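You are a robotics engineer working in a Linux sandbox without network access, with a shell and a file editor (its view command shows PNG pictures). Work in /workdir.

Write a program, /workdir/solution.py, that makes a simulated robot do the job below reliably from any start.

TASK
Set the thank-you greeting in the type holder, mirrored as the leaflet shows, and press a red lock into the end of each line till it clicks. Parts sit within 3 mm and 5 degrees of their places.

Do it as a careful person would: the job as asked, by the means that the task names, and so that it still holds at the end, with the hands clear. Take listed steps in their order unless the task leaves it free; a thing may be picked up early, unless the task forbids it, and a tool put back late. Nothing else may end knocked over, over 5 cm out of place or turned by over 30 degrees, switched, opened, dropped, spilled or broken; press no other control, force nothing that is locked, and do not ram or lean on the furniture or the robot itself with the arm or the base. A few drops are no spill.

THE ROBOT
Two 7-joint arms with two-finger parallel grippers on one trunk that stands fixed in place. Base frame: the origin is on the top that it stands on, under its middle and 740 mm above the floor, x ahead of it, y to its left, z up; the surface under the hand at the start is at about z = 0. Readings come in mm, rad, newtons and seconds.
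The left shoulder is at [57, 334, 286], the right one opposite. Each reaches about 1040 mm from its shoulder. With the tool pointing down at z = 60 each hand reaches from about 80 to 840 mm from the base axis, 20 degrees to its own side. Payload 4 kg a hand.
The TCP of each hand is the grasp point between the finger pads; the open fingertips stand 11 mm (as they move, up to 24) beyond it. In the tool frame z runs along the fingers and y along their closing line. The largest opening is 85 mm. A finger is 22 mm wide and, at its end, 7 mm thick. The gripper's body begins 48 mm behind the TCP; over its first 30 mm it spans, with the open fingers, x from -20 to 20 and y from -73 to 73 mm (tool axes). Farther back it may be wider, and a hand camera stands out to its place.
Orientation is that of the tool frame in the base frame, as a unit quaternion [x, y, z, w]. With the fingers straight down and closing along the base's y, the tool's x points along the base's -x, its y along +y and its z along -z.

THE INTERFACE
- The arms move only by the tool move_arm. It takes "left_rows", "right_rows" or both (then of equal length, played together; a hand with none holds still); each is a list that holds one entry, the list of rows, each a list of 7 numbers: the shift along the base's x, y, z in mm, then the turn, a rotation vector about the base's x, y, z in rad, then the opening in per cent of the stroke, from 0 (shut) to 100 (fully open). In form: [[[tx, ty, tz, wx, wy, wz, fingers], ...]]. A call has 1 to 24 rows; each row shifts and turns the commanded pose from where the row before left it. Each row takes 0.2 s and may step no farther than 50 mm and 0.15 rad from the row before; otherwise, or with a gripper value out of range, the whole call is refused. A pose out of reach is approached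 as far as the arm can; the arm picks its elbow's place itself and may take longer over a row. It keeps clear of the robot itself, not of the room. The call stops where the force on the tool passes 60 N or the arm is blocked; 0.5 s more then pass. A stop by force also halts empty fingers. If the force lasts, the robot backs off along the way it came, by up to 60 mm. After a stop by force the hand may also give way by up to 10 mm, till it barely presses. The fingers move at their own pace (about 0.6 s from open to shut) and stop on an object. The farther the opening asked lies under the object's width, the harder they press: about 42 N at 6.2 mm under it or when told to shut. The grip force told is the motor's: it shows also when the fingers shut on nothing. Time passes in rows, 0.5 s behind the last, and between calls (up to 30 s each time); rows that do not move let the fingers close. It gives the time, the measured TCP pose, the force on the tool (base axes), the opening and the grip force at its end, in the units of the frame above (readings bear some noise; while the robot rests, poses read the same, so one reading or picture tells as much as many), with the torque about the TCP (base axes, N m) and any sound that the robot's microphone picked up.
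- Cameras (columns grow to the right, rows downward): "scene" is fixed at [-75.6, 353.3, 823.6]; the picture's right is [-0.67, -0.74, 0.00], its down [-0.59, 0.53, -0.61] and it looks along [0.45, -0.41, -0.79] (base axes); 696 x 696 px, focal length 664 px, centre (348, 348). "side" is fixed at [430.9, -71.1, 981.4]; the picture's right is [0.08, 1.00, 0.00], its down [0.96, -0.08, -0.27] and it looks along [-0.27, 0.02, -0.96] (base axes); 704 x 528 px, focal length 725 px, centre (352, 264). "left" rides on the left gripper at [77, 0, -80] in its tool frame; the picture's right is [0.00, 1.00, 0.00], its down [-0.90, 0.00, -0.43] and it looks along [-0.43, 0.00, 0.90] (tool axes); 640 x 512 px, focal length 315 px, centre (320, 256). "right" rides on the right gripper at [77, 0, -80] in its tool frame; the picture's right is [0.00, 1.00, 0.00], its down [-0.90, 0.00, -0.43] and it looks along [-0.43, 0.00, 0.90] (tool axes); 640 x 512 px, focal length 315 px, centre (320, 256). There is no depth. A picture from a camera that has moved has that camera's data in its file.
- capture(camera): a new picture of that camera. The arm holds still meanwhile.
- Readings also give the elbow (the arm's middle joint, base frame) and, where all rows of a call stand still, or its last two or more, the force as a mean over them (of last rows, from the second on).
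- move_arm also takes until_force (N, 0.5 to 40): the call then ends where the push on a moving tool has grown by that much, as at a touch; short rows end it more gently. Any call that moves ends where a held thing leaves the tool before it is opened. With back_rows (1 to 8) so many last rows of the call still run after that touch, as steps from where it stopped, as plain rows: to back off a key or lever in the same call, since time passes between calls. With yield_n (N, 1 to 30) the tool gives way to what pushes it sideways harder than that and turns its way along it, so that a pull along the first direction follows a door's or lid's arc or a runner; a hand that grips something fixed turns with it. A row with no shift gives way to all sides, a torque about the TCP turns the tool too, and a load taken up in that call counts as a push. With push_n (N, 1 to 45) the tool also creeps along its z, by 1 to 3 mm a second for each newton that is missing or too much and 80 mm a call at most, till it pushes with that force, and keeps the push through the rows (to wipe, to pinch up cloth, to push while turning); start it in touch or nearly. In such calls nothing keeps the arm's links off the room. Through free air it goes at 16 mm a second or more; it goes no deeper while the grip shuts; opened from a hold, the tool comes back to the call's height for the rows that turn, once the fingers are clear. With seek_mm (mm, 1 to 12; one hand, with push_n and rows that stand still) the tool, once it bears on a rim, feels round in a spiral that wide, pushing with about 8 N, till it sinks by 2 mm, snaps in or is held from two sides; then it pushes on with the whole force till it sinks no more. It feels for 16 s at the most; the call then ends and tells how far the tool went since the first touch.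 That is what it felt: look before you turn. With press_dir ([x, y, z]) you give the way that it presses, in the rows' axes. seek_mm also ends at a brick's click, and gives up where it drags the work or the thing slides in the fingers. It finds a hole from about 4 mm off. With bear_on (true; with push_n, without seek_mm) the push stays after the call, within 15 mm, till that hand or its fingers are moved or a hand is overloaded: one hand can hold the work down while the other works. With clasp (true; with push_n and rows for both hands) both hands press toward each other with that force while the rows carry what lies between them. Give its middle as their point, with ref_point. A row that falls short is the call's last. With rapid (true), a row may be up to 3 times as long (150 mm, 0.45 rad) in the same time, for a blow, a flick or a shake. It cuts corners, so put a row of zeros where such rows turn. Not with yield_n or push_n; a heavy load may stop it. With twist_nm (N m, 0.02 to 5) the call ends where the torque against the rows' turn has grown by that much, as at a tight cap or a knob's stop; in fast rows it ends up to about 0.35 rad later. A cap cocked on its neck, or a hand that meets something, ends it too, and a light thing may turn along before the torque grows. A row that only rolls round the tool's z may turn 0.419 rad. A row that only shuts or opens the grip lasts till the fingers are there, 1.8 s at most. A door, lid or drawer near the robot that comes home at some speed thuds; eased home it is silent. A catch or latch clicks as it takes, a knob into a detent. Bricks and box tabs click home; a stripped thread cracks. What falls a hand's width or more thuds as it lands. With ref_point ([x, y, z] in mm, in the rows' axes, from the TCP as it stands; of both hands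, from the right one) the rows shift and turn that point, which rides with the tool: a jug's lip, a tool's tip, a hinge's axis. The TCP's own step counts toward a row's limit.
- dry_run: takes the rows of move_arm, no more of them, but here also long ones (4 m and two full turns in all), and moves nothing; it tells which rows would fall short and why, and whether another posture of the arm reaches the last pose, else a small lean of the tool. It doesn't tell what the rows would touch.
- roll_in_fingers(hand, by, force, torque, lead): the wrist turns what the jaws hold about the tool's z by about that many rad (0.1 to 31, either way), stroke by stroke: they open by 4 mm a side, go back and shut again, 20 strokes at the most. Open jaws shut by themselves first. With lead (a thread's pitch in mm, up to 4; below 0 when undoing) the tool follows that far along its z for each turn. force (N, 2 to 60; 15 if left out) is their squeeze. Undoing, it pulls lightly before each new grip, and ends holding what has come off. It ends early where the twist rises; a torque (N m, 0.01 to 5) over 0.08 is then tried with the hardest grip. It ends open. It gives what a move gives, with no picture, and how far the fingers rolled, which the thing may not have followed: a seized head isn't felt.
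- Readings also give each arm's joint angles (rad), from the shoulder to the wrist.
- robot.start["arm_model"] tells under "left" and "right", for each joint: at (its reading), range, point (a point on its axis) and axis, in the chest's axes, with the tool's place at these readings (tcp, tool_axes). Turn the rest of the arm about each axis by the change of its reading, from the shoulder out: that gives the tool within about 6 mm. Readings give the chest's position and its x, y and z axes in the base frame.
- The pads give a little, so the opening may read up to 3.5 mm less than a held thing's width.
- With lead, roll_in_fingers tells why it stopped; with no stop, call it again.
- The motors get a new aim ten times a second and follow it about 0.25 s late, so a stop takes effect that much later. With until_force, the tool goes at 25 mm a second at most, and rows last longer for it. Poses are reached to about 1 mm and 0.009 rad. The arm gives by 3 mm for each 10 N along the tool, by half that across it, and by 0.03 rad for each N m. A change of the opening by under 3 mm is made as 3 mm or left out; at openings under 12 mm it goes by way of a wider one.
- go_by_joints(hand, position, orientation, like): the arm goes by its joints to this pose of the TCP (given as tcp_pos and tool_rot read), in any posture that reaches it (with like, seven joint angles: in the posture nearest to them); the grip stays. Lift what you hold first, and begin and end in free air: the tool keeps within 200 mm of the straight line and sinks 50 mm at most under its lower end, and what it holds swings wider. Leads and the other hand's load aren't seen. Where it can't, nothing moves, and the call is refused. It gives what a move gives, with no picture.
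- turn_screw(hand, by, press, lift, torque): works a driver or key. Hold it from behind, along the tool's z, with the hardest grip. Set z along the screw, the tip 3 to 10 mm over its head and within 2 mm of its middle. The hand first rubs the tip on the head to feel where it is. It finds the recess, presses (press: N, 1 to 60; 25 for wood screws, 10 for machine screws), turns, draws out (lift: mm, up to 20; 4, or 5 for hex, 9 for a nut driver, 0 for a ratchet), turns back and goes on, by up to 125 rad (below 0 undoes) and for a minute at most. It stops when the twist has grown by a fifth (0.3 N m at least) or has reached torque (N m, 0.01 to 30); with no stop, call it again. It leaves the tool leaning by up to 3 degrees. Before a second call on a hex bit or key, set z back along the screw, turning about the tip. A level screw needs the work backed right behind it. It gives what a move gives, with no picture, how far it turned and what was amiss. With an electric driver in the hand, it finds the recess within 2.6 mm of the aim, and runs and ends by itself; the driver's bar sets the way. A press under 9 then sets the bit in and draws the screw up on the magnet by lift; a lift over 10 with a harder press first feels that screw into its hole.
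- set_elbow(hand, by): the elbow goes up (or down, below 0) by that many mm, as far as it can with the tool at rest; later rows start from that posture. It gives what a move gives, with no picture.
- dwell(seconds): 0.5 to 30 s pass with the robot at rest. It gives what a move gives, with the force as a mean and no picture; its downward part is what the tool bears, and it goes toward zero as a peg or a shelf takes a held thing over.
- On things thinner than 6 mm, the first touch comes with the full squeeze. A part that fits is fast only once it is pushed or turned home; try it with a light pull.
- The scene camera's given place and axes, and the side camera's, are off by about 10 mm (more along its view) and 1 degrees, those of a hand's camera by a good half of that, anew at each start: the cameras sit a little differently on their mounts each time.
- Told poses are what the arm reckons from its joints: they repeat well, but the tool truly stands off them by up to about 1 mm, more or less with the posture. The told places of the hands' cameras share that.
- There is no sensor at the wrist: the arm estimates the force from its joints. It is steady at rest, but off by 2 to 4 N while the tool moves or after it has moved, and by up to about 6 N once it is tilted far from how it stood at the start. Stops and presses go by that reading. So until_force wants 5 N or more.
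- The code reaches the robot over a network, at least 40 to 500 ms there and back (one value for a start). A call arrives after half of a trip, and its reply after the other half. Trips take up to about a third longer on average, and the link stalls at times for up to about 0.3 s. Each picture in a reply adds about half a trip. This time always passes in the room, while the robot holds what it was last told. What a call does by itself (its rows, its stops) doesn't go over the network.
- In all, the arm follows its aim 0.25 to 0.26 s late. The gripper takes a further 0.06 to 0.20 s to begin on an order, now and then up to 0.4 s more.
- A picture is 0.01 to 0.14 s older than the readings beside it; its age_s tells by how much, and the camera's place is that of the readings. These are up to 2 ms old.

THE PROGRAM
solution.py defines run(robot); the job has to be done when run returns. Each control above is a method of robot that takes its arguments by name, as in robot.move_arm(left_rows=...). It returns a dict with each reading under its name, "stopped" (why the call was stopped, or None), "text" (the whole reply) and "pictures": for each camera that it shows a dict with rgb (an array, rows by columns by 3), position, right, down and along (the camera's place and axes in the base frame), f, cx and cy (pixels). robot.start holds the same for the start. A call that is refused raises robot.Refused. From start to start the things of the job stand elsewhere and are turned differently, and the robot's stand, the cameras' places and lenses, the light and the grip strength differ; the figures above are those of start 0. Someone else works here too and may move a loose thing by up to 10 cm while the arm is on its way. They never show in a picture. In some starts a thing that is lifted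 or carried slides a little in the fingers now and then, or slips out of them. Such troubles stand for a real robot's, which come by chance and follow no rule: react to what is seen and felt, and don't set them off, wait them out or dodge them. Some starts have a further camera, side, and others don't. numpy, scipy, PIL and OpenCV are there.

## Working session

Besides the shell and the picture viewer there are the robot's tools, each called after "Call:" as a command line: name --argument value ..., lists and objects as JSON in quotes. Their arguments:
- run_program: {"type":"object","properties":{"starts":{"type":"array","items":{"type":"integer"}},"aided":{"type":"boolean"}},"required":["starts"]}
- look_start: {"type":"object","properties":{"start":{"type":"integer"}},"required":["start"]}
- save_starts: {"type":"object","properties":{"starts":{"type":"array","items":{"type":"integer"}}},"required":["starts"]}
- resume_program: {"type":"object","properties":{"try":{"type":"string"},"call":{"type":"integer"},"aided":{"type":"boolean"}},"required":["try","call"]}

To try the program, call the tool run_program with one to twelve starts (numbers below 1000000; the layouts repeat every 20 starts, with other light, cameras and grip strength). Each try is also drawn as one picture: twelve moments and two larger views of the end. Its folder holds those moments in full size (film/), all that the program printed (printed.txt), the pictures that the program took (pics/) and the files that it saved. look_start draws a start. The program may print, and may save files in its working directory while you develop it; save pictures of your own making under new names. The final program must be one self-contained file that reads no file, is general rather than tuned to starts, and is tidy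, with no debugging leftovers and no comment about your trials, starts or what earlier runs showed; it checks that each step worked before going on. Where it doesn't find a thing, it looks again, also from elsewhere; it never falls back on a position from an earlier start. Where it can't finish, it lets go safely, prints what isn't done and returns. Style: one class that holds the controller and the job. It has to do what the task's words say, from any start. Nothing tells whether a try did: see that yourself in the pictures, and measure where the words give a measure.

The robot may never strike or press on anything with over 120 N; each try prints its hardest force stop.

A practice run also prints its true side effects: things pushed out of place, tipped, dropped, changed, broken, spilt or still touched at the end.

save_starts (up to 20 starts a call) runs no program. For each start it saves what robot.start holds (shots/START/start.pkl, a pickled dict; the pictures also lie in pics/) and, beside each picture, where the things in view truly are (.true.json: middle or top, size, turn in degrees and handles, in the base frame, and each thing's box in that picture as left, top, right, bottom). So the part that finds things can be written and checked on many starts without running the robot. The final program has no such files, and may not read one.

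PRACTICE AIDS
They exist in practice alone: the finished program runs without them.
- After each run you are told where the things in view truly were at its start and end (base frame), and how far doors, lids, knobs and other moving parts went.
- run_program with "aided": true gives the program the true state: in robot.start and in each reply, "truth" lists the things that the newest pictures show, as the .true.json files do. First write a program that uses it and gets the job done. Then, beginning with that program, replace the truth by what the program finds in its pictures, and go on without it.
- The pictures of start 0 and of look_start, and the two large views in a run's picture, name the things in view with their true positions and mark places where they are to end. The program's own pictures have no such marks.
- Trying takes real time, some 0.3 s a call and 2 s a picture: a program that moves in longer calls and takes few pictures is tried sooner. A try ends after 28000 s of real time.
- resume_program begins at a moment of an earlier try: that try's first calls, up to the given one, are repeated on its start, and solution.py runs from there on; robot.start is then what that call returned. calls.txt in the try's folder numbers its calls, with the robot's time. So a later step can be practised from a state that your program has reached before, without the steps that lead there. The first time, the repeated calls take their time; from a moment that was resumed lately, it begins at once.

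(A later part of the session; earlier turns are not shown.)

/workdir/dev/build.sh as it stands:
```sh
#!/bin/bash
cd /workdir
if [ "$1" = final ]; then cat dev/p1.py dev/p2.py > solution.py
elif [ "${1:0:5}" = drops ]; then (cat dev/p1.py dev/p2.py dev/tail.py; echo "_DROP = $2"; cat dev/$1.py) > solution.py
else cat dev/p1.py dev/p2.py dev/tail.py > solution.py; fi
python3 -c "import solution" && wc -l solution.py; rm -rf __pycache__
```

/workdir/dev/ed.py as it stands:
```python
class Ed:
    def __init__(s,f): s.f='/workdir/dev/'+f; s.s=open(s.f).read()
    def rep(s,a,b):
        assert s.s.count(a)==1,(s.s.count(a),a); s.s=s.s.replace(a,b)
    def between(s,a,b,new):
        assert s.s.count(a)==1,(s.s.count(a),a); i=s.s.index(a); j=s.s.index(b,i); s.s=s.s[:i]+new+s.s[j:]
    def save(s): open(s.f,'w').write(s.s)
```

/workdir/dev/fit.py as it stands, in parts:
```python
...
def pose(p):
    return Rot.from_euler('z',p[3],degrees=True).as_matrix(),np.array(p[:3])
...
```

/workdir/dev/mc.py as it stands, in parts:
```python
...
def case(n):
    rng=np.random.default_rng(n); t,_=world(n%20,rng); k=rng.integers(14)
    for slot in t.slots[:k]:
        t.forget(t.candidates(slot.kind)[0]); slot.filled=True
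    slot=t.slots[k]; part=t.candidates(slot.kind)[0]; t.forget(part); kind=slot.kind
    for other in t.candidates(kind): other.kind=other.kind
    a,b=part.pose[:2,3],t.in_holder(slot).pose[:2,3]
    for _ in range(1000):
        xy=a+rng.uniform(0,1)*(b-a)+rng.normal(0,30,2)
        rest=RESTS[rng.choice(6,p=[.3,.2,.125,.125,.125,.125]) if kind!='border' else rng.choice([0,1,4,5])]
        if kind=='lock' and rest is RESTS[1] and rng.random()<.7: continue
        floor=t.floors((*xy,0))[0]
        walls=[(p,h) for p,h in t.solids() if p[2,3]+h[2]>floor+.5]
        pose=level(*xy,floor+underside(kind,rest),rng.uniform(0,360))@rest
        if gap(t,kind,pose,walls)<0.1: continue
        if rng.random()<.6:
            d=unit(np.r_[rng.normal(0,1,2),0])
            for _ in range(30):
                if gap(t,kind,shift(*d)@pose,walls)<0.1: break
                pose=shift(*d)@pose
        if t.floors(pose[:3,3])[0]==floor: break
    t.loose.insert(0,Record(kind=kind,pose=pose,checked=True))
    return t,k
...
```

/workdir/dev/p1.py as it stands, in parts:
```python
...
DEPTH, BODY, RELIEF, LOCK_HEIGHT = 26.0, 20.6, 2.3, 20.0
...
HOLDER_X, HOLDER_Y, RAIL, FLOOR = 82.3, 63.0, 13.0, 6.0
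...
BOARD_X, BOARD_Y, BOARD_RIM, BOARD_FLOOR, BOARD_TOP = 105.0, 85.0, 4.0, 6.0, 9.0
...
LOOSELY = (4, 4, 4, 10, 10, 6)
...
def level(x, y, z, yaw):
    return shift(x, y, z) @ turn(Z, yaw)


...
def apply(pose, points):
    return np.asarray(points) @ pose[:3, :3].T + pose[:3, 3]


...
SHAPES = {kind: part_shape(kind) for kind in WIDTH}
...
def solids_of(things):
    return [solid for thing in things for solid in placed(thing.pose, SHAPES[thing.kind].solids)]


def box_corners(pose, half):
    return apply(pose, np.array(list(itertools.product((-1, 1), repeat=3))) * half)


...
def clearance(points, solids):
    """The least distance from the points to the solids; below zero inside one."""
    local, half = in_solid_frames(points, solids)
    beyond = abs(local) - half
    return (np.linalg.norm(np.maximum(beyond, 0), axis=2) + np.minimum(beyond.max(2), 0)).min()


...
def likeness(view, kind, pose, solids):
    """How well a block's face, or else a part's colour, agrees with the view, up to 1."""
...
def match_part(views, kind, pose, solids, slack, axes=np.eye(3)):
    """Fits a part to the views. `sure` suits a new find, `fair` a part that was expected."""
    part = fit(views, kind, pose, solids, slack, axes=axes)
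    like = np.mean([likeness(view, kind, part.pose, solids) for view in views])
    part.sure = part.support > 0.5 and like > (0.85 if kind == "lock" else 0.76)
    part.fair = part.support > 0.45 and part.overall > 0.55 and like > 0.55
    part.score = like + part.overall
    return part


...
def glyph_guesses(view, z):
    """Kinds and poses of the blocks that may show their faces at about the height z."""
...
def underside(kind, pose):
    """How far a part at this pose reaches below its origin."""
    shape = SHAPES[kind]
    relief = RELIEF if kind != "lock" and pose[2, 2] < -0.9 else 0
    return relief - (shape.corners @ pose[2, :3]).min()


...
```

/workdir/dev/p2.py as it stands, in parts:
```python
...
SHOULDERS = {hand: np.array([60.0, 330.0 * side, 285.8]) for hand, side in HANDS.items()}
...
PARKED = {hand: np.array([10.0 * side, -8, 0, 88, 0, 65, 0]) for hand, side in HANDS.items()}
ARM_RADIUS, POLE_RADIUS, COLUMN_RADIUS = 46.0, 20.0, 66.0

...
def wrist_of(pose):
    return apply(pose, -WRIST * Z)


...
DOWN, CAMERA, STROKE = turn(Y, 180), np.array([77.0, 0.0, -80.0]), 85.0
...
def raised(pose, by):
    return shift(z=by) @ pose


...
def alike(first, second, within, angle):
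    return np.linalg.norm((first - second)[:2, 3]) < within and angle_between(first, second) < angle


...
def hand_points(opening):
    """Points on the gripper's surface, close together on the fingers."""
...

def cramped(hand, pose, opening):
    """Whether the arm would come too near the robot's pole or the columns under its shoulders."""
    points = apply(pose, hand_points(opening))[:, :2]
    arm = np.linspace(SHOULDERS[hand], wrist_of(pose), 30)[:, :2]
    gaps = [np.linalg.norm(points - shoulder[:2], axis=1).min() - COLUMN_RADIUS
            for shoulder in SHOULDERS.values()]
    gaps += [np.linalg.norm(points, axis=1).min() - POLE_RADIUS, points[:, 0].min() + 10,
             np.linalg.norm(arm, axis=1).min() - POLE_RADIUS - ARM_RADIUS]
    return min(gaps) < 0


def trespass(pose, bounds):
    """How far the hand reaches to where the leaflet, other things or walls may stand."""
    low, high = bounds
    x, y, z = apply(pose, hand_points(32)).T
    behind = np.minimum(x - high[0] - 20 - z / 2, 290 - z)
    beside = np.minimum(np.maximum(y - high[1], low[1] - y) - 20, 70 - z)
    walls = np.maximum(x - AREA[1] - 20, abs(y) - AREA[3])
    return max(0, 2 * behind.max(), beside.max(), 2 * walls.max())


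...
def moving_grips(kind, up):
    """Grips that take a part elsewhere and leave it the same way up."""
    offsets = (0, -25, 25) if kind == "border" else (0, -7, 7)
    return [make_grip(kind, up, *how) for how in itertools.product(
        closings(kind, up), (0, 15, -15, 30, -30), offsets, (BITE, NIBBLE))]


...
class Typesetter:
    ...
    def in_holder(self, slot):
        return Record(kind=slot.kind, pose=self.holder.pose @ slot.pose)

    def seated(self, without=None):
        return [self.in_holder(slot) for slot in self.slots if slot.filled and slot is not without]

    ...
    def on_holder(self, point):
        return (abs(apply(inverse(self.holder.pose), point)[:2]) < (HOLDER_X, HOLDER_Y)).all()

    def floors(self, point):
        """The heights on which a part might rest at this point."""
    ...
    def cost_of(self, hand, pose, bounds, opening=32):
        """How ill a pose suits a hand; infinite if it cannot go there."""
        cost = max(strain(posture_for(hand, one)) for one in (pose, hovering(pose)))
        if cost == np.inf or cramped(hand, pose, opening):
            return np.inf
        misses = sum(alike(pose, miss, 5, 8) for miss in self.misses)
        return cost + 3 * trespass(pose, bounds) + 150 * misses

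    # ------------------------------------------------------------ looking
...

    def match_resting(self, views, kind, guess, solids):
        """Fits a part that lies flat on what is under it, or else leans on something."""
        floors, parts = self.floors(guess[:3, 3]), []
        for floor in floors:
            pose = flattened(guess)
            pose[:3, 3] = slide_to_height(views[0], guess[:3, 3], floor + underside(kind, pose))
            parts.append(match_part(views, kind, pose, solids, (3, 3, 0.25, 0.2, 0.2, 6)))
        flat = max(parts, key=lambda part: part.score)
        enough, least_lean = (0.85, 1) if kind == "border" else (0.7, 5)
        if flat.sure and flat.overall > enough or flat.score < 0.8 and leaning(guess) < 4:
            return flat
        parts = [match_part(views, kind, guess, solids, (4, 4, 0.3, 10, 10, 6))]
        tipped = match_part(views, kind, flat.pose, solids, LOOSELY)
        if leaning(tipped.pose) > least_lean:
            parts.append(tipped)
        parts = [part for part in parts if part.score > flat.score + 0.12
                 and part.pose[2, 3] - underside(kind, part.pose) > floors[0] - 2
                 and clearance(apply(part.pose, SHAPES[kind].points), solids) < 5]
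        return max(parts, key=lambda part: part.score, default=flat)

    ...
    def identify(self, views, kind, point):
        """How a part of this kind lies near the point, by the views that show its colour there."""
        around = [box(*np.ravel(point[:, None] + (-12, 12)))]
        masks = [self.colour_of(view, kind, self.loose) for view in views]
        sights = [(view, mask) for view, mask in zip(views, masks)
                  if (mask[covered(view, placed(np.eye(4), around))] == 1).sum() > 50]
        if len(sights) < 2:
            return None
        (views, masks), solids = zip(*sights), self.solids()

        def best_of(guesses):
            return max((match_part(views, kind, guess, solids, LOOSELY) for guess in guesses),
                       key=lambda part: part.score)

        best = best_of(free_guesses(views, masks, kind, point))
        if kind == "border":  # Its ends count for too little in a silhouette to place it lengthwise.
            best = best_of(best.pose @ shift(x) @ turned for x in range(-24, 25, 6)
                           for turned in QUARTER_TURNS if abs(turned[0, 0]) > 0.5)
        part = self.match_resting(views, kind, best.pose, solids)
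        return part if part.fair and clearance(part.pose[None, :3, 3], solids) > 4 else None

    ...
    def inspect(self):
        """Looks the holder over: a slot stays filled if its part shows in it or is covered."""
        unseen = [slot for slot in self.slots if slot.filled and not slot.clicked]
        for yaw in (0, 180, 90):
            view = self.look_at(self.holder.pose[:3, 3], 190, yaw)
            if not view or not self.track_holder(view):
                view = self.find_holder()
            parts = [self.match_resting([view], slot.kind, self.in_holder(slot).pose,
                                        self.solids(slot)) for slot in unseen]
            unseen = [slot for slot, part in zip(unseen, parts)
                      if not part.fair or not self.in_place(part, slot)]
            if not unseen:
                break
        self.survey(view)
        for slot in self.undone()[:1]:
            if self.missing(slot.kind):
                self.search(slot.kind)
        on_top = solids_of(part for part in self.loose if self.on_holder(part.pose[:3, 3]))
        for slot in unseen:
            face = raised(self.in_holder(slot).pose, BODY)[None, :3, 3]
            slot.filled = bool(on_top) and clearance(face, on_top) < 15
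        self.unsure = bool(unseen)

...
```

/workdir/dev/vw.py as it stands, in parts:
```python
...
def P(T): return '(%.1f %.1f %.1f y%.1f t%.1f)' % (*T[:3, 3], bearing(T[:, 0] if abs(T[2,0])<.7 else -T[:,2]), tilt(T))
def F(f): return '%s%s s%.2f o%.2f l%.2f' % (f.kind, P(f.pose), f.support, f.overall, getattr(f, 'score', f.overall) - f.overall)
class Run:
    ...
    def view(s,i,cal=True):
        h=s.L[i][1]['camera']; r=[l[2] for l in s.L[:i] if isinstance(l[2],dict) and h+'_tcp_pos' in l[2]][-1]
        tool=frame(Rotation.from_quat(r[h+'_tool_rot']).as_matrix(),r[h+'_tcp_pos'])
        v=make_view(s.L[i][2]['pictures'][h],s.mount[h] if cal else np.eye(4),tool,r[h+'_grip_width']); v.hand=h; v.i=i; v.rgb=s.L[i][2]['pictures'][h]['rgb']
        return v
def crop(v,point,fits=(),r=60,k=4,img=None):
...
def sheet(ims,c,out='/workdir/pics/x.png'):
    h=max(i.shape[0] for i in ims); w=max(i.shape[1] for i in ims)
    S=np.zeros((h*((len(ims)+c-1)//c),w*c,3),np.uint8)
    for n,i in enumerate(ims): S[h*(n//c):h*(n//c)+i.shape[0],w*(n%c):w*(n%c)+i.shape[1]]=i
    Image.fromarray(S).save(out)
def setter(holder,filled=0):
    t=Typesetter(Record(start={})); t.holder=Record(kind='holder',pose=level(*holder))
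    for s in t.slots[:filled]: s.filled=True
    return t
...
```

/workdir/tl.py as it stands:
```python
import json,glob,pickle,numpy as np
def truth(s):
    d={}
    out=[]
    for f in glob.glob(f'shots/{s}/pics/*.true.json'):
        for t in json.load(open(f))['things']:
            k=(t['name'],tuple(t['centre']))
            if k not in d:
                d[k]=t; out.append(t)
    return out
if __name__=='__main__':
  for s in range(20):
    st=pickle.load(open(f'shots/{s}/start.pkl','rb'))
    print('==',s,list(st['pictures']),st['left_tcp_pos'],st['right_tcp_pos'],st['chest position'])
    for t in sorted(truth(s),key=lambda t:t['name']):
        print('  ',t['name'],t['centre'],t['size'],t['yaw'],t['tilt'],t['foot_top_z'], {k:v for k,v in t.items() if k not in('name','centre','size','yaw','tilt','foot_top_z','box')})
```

View /workdir/pics/x.png

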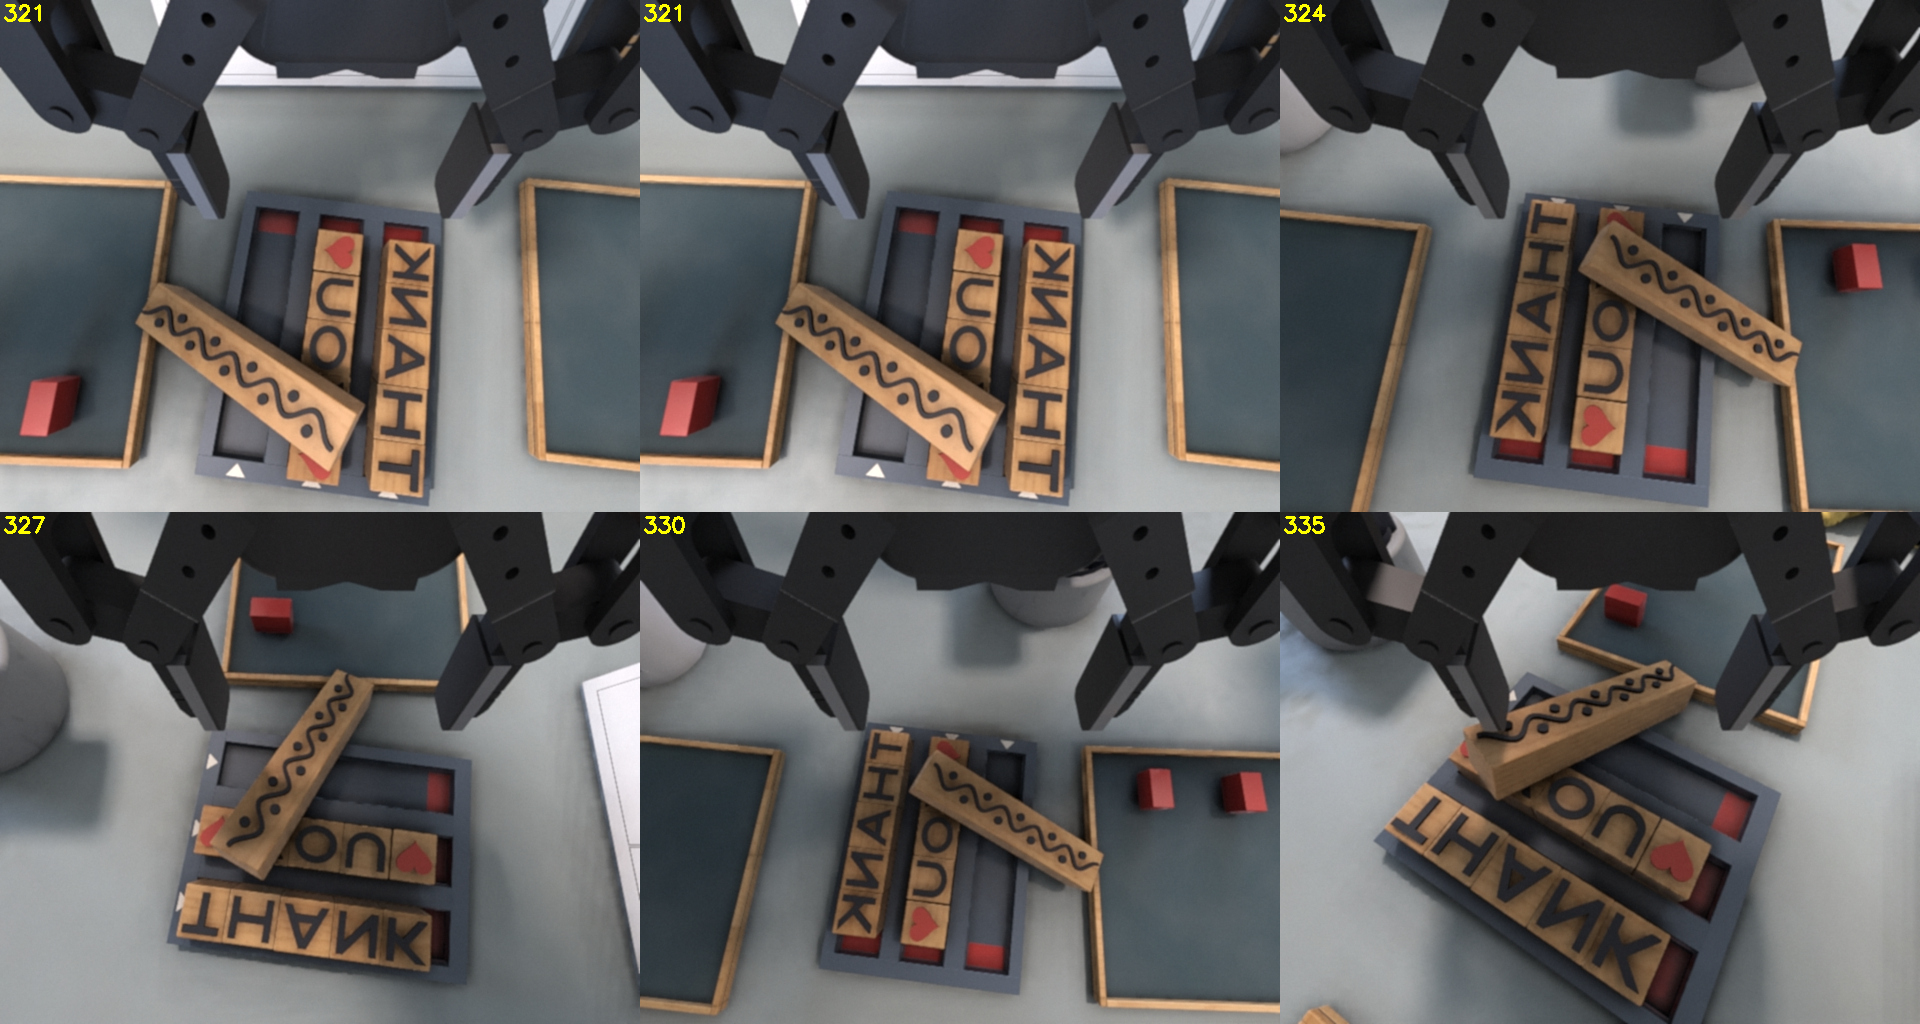

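```bash
cd /workdir/dev; cat > bd.py <<'E'
from vw import *
name=sys.argv[1]
R=Run(name); h=[float(x) for x in re.findall(r'calibrated .*\((\S+) (\S+) \S+ y(\S+)',R.notes)[-1]]
t=setter((h[0],h[1],0,h[2]),10)
t.boards=[Record(kind='board',pose=level(float(a),float(b),0,float(c))) for a,b,c in re.findall(r'board\((\S+) (\S+) \S+ y(\S+)',R.notes)[:2]]
S=solids_of([t.holder]+t.boards+t.seated())
ims=[]
for i in map(int,sys.argv[2:]):
    v=R.view(i); best=None
    T=R.L[i][2].get('truth'); T=T['things'] if isinstance(T,dict) else T
    q=next((q for q in T or [] if 'border' in q['name']),None); print(i,q['centre'],q['yaw'],q['tilt'])
    for kind,g in glyph_guesses(v,BOARD_FLOOR+BODY+RELIEF/2):
        if kind=='border':
            l=likeness(v,kind,g,S); m=t.match_resting([v],kind,g,S); m2=match_part([v],kind,g,S,LOOSELY)
            print('   ',P(g),'like %.2f'%l,'|',F(m),m.sure,'|',F(m2),'clear %.1f'%clearance(apply(m2.pose,SHAPES[kind].points),S),'under %.1f'%(m2.pose[2,3]-underside(kind,m2.pose)),t.floors(g[:3,3]))
            if best is None or m2.score>best.score: best=m2
    if best: ims.append(crop(v,best.pose[:3,3],[best],130,2))
sheet(ims,3)
E
python3 bd.py 23.7 321 324 327 330 335
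```

```text
321 [215.0, -46.0, 31.0] -120.0 17
    (214.5 -46.7 30.6 y-119.4 t17.5) like 0.77 | border(213.2 -41.8 16.3 y-121.3 t0.0) s0.26 o0.28 l0.44 False | border(214.5 -46.7 30.6 y-119.4 t17.5) s0.84 o0.86 l0.77 clear 0.5 under 1.4 [np.float64(6.0), np.float64(13.0), np.float64(28.900000000000002)]
    (214.5 -46.6 30.2 y-119.4 t17.3) like 0.77 | border(213.2 -41.8 16.3 y-121.3 t0.0) s0.27 o0.28 l0.44 False | border(214.5 -46.7 30.6 y-119.4 t17.5) s0.84 o0.86 l0.77 clear 0.5 under 1.4 [np.float64(6.0), np.float64(13.0), np.float64(28.900000000000002)]
    (214.5 -46.7 30.5 y-119.4 t17.5) like 0.77 | border(213.2 -41.9 16.3 y-121.2 t0.0) s0.26 o0.27 l0.43 False | border(214.5 -46.7 30.6 y-119.4 t17.5) s0.84 o0.86 l0.77 clear 0.5 under 1.4 [np.float64(6.0), np.float64(13.0), np.float64(28.900000000000002)]
    (214.5 -46.7 30.6 y-119.4 t17.5) like 0.77 | border(213.2 -41.8 16.3 y-121.3 t0.0) s0.27 o0.29 l0.45 False | border(214.5 -46.7 30.6 y-119.4 t17.5) s0.84 o0.86 l0.77 clear 0.5 under 1.4 [np.float64(6.0), np.float64(13.0), np.float64(28.900000000000002)]
    (214.5 -46.7 30.7 y-119.4 t17.6) like 0.77 | border(213.2 -42.0 16.3 y-121.2 t0.0) s0.24 o0.27 l0.43 False | border(214.5 -46.7 30.6 y-119.4 t17.5) s0.84 o0.86 l0.77 clear 0.5 under 1.4 [np.float64(6.0), np.float64(13.0), np.float64(28.900000000000002)]
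    (214.5 -46.7 30.6 y-119.4 t17.5) like 0.77 | border(213.2 -41.8 16.3 y-121.3 t0.0) s0.27 o0.29 l0.45 False | border(214.5 -46.7 30.6 y-119.4 t17.5) s0.84 o0.86 l0.77 clear 0.5 under 1.4 [np.float64(6.0), np.float64(13.0), np.float64(28.900000000000002)]
324 [215.0, -46.0, 31.0] -120.0 17
    (214.5 -47.0 30.7 y-119.3 t18.0) like 0.75 | border(214.4 -42.0 16.3 y-119.1 t0.0) s0.14 o0.17 l0.23 False | border(214.5 -47.0 30.8 y-119.3 t18.0) s0.81 o0.82 l0.75 clear 0.9 under 1.1 [np.float64(6.0), np.float64(13.0), np.float64(28.900000000000002)]
    (214.5 -47.0 30.7 y-119.3 t18.0) like 0.76 | border(214.4 -42.0 16.3 y-119.1 t0.0) s0.14 o0.17 l0.23 False | border(214.5 -47.0 30.8 y-119.3 t18.0) s0.81 o0.83 l0.75 clear 0.9 under 1.1 [np.float64(6.0), np.float64(13.0), np.float64(28.900000000000002)]
    (214.5 -47.0 30.8 y-119.3 t18.0) like 0.75 | border(214.4 -42.0 16.3 y-119.1 t0.0) s0.14 o0.17 l0.23 False | border(214.5 -47.0 30.8 y-119.3 t18.0) s0.81 o0.83 l0.75 clear 0.9 under 1.1 [np.float64(6.0), np.float64(13.0), np.float64(28.900000000000002)]
    (214.5 -47.0 30.7 y-119.3 t18.0) like 0.76 | border(214.4 -42.1 16.3 y-119.1 t0.0) s0.15 o0.17 l0.23 False | border(214.5 -47.0 30.8 y-119.3 t18.0) s0.81 o0.83 l0.75 clear 0.9 under 1.1 [np.float64(6.0), np.float64(13.0), np.float64(28.900000000000002)]
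    (214.5 -47.0 30.8 y-119.3 t18.0) like 0.75 | border(214.4 -42.0 16.3 y-118.9 t0.0) s0.14 o0.17 l0.23 False | border(214.5 -47.0 30.8 y-119.3 t18.0) s0.81 o0.82 l0.75 clear 0.9 under 1.1 [np.float64(6.0), np.float64(13.0), np.float64(28.900000000000002)]
    (214.5 -47.1 30.9 y-119.3 t18.1) like 0.75 | border(214.4 -42.0 16.3 y-119.1 t0.0) s0.14 o0.17 l0.23 False | border(214.5 -47.0 30.8 y-119.3 t18.0) s0.81 o0.82 l0.75 clear 0.9 under 1.1 [np.float64(6.0), np.float64(13.0), np.float64(28.900000000000002)]
327 [215.0, -46.0, 31.0] -120.0 17
    (214.5 -46.9 30.9 y-119.3 t17.8) like 0.82 | border(213.8 -41.6 16.2 y-120.9 t0.0) s0.20 o0.29 l0.45 False | border(214.5 -46.9 31.0 y-119.3 t17.8) s0.83 o0.84 l0.82 clear 0.8 under 1.6 [np.float64(6.0), np.float64(13.0), np.float64(28.900000000000002)]
    (212.1 -43.9 25.6 y-119.7 t14.6) like 0.76 | border(213.2 -40.3 16.3 y-122.9 t0.1) s0.23 o0.34 l0.54 False | border(212.1 -44.3 26.6 y-119.6 t15.0) s0.57 o0.63 l0.77 clear -3.2 under 0.0 [np.float64(6.0), np.float64(13.0), np.float64(28.900000000000002)]
    (214.5 -46.9 31.0 y-119.3 t17.8) like 0.82 | border(213.8 -41.5 16.2 y-120.9 t0.1) s0.20 o0.29 l0.46 False | border(214.5 -46.9 31.0 y-119.3 t17.8) s0.83 o0.84 l0.82 clear 0.8 under 1.5 [np.float64(6.0), np.float64(13.0), np.float64(28.900000000000002)]
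    (214.5 -46.9 31.1 y-119.3 t17.8) like 0.82 | border(213.8 -41.5 16.2 y-120.9 t0.1) s0.20 o0.29 l0.46 False | border(214.5 -46.9 31.0 y-119.3 t17.8) s0.83 o0.84 l0.82 clear 0.8 under 1.5 [np.float64(6.0), np.float64(13.0), np.float64(28.900000000000002)]
    (214.5 -46.9 31.0 y-119.3 t17.8) like 0.82 | border(213.8 -41.5 16.2 y-120.9 t0.1) s0.20 o0.29 l0.46 False | border(214.5 -46.9 31.0 y-119.3 t17.8) s0.83 o0.84 l0.82 clear 0.8 under 1.5 [np.float64(6.0), np.float64(13.0), np.float64(28.900000000000002)]
    (214.5 -46.9 31.0 y-119.3 t17.8) like 0.82 | border(213.8 -41.6 16.2 y-120.9 t0.0) s0.20 o0.29 l0.45 False | border(214.5 -46.9 31.0 y-119.3 t17.8) s0.83 o0.84 l0.82 clear 0.8 under 1.6 [np.float64(6.0), np.float64(13.0), np.float64(28.900000000000002)]
330 [215.0, -46.0, 31.0] -120.0 17
    (214.2 -47.0 30.4 y-119.4 t17.7) like 0.74 | border(213.7 -42.4 16.3 y-120.4 t0.0) s0.28 o0.34 l0.52 False | border(214.4 -47.2 30.9 y-119.3 t18.2) s0.85 o0.83 l0.74 clear 0.8 under 1.0 [np.float64(6.0), np.float64(13.0), np.float64(28.900000000000002)]
    (214.2 -47.1 30.5 y-119.4 t17.8) like 0.74 | border(213.8 -42.5 16.3 y-120.3 t0.0) s0.28 o0.32 l0.52 False | border(214.4 -47.2 30.9 y-119.3 t18.2) s0.84 o0.83 l0.74 clear 0.7 under 1.0 [np.float64(6.0), np.float64(13.0), np.float64(28.900000000000002)]
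    (214.4 -47.2 30.8 y-119.4 t18.2) like 0.74 | border(214.7 -44.8 16.3 y-118.1 t0.0) s0.15 o0.21 l0.31 False | border(214.4 -47.2 30.9 y-119.4 t18.2) s0.83 o0.82 l0.74 clear 0.8 under 1.0 [np.float64(6.0), np.float64(13.0), np.float64(28.900000000000002)]
    (214.4 -47.2 30.9 y-119.3 t18.2) like 0.74 | border(214.7 -44.8 16.3 y-118.2 t0.0) s0.16 o0.21 l0.31 False | border(214.4 -47.2 30.9 y-119.3 t18.2) s0.83 o0.82 l0.74 clear 0.8 under 1.0 [np.float64(6.0), np.float64(13.0), np.float64(28.900000000000002)]
    (212.3 -45.0 25.9 y-119.7 t14.4) like 0.72 | border(213.5 -41.7 16.3 y-121.4 t0.1) s0.32 o0.38 l0.53 False | border(214.4 -47.2 30.8 y-119.4 t18.2) s0.84 o0.83 l0.74 clear 0.7 under 1.0 [np.float64(6.0), np.float64(13.0), np.float64(28.900000000000002)]
    (214.2 -47.1 30.5 y-119.4 t17.7) like 0.74 | border(213.7 -42.3 16.3 y-120.5 t0.1) s0.28 o0.34 l0.53 False | border(214.4 -47.2 30.9 y-119.4 t18.2) s0.84 o0.83 l0.74 clear 0.8 under 1.0 [np.float64(6.0), np.float64(13.0), np.float64(28.900000000000002)]
335 [215.0, -46.0, 31.0] -120.0 17
    (214.7 -47.3 31.0 y-119.2 t17.9) like 0.77 | border(211.4 -37.6 16.3 y-119.9 t0.0) s0.18 o0.20 l0.04 False | border(214.7 -47.3 31.0 y-119.2 t17.9) s0.67 o0.74 l0.77 clear 0.9 under 1.4 [np.float64(6.0), np.float64(13.0), np.float64(28.900000000000002)]
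    (214.7 -47.3 30.9 y-119.2 t17.9) like 0.77 | border(211.4 -37.6 16.3 y-119.9 t0.0) s0.18 o0.20 l0.04 False | border(214.7 -47.3 31.0 y-119.2 t17.9) s0.67 o0.74 l0.77 clear 0.9 under 1.4 [np.float64(6.0), np.float64(13.0), np.float64(28.900000000000002)]
    (214.7 -47.3 31.0 y-119.2 t17.9) like 0.77 | border(211.3 -37.6 16.3 y-119.9 t0.0) s0.17 o0.19 l0.04 False | border(214.7 -47.4 31.0 y-119.2 t17.9) s0.67 o0.74 l0.77 clear 0.9 under 1.4 [np.float64(6.0), np.float64(13.0), np.float64(28.900000000000002)]
```

```bash
cd /workdir/dev; python3 - <<'E'
from ed import Ed
e=Ed('p1.py')
e.rep('''like > (0.85 if kind == "lock" else 0.76)''','''like > {"lock": 0.85, "border": 0.68}.get(kind, 0.76)''')
e.save()
e=Ed('p2.py')
e.rep('''        floors, parts = self.floors(guess[:3, 3]), []
        for floor in floors:
''','''        parts = []
        for floor in self.floors(guess[:3, 3]):
''')
e.rep('''        parts = [part for part in parts if part.score > flat.score + 0.12
                 and part.pose[2, 3] - underside(kind, part.pose) > floors[0] - 2
                 and clearance(apply(part.pose, SHAPES[kind].points), solids) < 5]
''','''        parts = [part for part in parts
                 if part.score > flat.score + 0.12 and self.propped(part, solids)]
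''')
e.rep('''    def match_resting(self''','''    def propped(self, part, solids):
        """Whether a part at this pose touches something and does not reach through the floor."""
        points = apply(part.pose, SHAPES[part.kind].points)
        lowest = points[points[:, 2].argmin()]
        return lowest[2] > self.floors(lowest)[0] - 2.5 and clearance(points, solids) < 5

    def match_resting(self''')
e.rep('''  # Its ends count for too little in a silhouette to place it lengthwise.''','''  # A silhouette tells too little about its place lengthwise.''')
e.save()
E
python3 bt.py 23.27 23.7 23.3 23.12 23.9
```

```text
23.27 {(192, -192, 32, 12): '++', (216, -112, 40, 0): '+++++'}
23.7 {(216, -48, 32, 17): '+++++', (224, -156, 40, 20): '+++++', (224, -164, 32, 24): '+++++'}
23.3 {(148, -36, 24, 13): '+++', (152, -200, 32, 16): '+++++'}
    23.12 284 None [225.0, -147.0, 23.0] -91.0 3 1.6s
    23.12 321 None [210.0, -151.0, 23.0] -125.0 3 1.6s
23.12 {(224, -148, 24, 3): '++-++', (216, -96, 24, 0): '++', (208, -152, 24, 3): '++-++', (236, -100, 24, 0): '++', (224, -108, 24, 15): '+++', (224, -84, 16, 0): '++'}
23.9 {}
[47, 2, 0]
```

```bash
cd /workdir/dev; python3 - <<'E'
from ed import Ed
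e=Ed('p2.py')
e.rep('''ARM_RADIUS, POLE_RADIUS, COLUMN_RADIUS = 46.0, 20.0, 66.0''','''ARM_RADIUS, HAND_RADIUS, POLE_RADIUS, COLUMN_RADIUS = 46.0, 61.0, 20.0, 66.0''')
e.between('def cramped(','def trespass(','''def crowding(hand, pose, opening):
    """How much too near the arm comes to the robot's pole or the columns under its shoulders."""
    points = apply(pose, hand_points(opening))
    shaft = np.linspace(apply(pose, CAMERA[2] * Z), wrist_of(pose), 12)
    arm = np.linspace(SHOULDERS[hand], wrist_of(pose), 30)

    def gap(line, axis=np.zeros(3)):
        return np.linalg.norm((line - axis)[:, :2], axis=1).min()

    gaps = [min(gap(points, shoulder), gap(shaft, shoulder) - HAND_RADIUS) - COLUMN_RADIUS
            for shoulder in SHOULDERS.values()]
    gaps += [min(gap(points), gap(arm) - ARM_RADIUS) - POLE_RADIUS, points[:, 0].min() + 10]
    return max(0, -min(gaps))


''')
e.rep('''        if cost == np.inf or cramped(hand, pose, opening):
            return np.inf
        misses = sum(alike(pose, miss, 5, 8) for miss in self.misses)
        return cost + 3 * trespass(pose, bounds) + 150 * misses
''','''        if cost == np.inf:
            return cost
        crowded = crowding(hand, pose, opening)
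        misses = sum(alike(pose, miss, 5, 8) for miss in self.misses)
        return cost + 3 * trespass(pose, bounds) + 150 * misses + (crowded and 250 + 12 * crowded)
''')
e.rep('''(0, -25, 25) if kind == "border"''','''(0, -25, 25, -50, 50) if kind == "border"''')
e.rep('''        on_top = solids_of(part for part in self.loose if self.on_holder(part.pose[:3, 3]))
        for slot in unseen:
            face = raised(self.in_holder(slot).pose, BODY)[None, :3, 3]
            slot.filled = bool(on_top) and clearance(face, on_top) < 15
''','''        on_top = [solid for solid in solids_of(self.loose)
                  if box_corners(*solid)[:, 2].max() > FLOOR + BODY + RELIEF + 4]
        for slot in unseen:
            face = raised(self.in_holder(slot).pose, BODY)[None, :3, 3]
            slot.filled = bool(on_top) and clearance(face, on_top) < 25
''')
e.save()
E
awk 'length>100' p1.py p2.py; timeout 570 python3 plansim.py
```

```text
0 Tl, Hl, Al, Nl 96/72, Kl, heartl, Yl, Ol, Ul, heartl, borderl, lockl, lockr, lockr*, lockr* 99/90, lockr 4s
1 Tr, Hl, Al, Nr, Kr, heartr, Yr, Or, Ur, heartr, borderl, lockr* 129/90, lockr, lockr*, lockr* 99/90, lockr, lockr*, lockr*, lockr* 168/90, lockr 8s
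2 Tl, Hl, Al, Nl, Kr, heartr, Yl, Ol, Ul, heartl, borderl, lockl* 99/90, lockl, lockl*, lockl* 99/90, lockl, lockr*, lockr* 117/90, lockr 6s
3 Tl*, Tl, Hl, Al, Nl, Kl, heartl, Yl, Ol, Ul, heartr 98/36, borderl 124/72, lockl, lockl, lockl* 99/90, lockl 3s
4 Tl 85/36, Hl, Al, Nl, Kl, heartl, Yl, Ol, Ul, heartl, borderl, lockl, lockl 61/36, lockl* 99/90, lockl 3s
5 Tl, Hl, Ar, Nr, Kr, heartr, Yr, Or, Ur, heartl, borderl, lockl* 99/90, lockl, lockl*, lockr* 129/90, lockr, lockr*, lockr*, lockl* 168/90, lockl 9s
6 Tr, Hl, Al, Nl, Kl, heartl, Yl, Ol, Ul, heartl, borderl, lockl, lockr, lockr*, lockr* 161/90, lockr 4s
7 Tl 62/36, Hl, Al 62/36, Nl, Kl, heartl, Yl, Ol, Ul, heartl, borderl 60/36, lockl, lockl, lockr* 129/90, lockr 3s
8 Tr, Hl, Al, Nr, Kr, heartr, Yr, Or, Ur, heartr, borderl, lockr, lockr, lockr*, lockr* 99/90, lockr 4s
9 Tr, Hl, Al, Nl, Kl, heartl, Yl, Ol, Ul, heartl, borderl, lockl* 99/90, lockl, lockl*, lockr* 129/90, lockr, lockr*, lockr* 99/90, lockr 6s
10 Tl, Hl, Al, Nl, Kl, heartl, Yl, Ol, Ul, heartl, borderl, lockl* 99/90, lockl, lockl* 99/90, lockl, lockl*, lockr* 129/90, lockr 5s
11 Tr, Hr, Al, Nl, Kr, heartr, Yl, Ol, Ur, heartr, borderl, lockr, lockr* 99/90, lockr, lockr*, lockr* 99/90, lockr 4s
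12 Tr, Hl, Al, Nl, Kl, heartl, Yl, Ol, Ur, heartl, borderl 56/36, lockl, lockr, lockr* 99/90, lockr 3s
13 Tr*, Tr, Hl, Al, Nl, Kl, heartl, Yl, Ol, Ul, heartl, borderl, lockl, lockr* 148/90, lockr, lockr*, lockr* 167/90, lockr 6s
14 Tl, Hl, Al, Nr, Kr, heartr, Yr, Or, Ur, heartr, borderl, lockl, lockl* 99/90, lockl, lockr* 129/90, lockr 3s
15 Tr*, Tr, Hr 93/72, Al, Nl, Kr, heartr, Yr, Or, Ur, heartl, borderl, lockr, lockr, lockr*, lockr* 99/90, lockr 4s
16 Tr, Hr, Ar, Nr, Kr, heartr, Yr, Or, Ur, heartr, borderr, lockr, lockr, lockr*, lockr* 130/90, lockr 4s
17 Tr, Hl, Al, Nl, Kl, heartl, Yl, Ol, Ul, heartl, borderl, lockr, lockr, lockl* 129/90, lockl 2s
18 Tr, Hl, Al, Nl, Kl, heartl, Yl, Ol, Ur, heartr, borderl, lockl, lockr, lockr 3s
19 Tr, Hl, Al, Nr, Kr, heartr, Yr, Or, Ur, heartr, borderl, lockr, lockr, lockr*, lockr* 99/90, lockr 4s
```

```bash
cd /workdir/dev; sed -i 's/k=rng.integers(14)$/k=rng.integers(14); k=int(os.environ.get("K",k))/' mc.py; (K=10 timeout 560 python3 mc.py "range(0,60)" > /tmp/mc1.txt 2>&1 &) ; timeout 560 python3 mc.py "range(100,200)" > /tmp/mc2.txt 2>&1; cat /tmp/mc1.txt /tmp/mc2.txt | cut -c1-250
```

```text
23 border (53.9 -281.1 13.0 y156.4 t90.0) up[ 0 -1  0] floor[0.0] near[(138, 'T'), (143, 'H')] ['HOPELESS'] 1s
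1 of 60 [23]
0 of 100 []
```

```bash
cd /workdir; dev/build.sh drops3 5
```

```text
1934 solution.py
```

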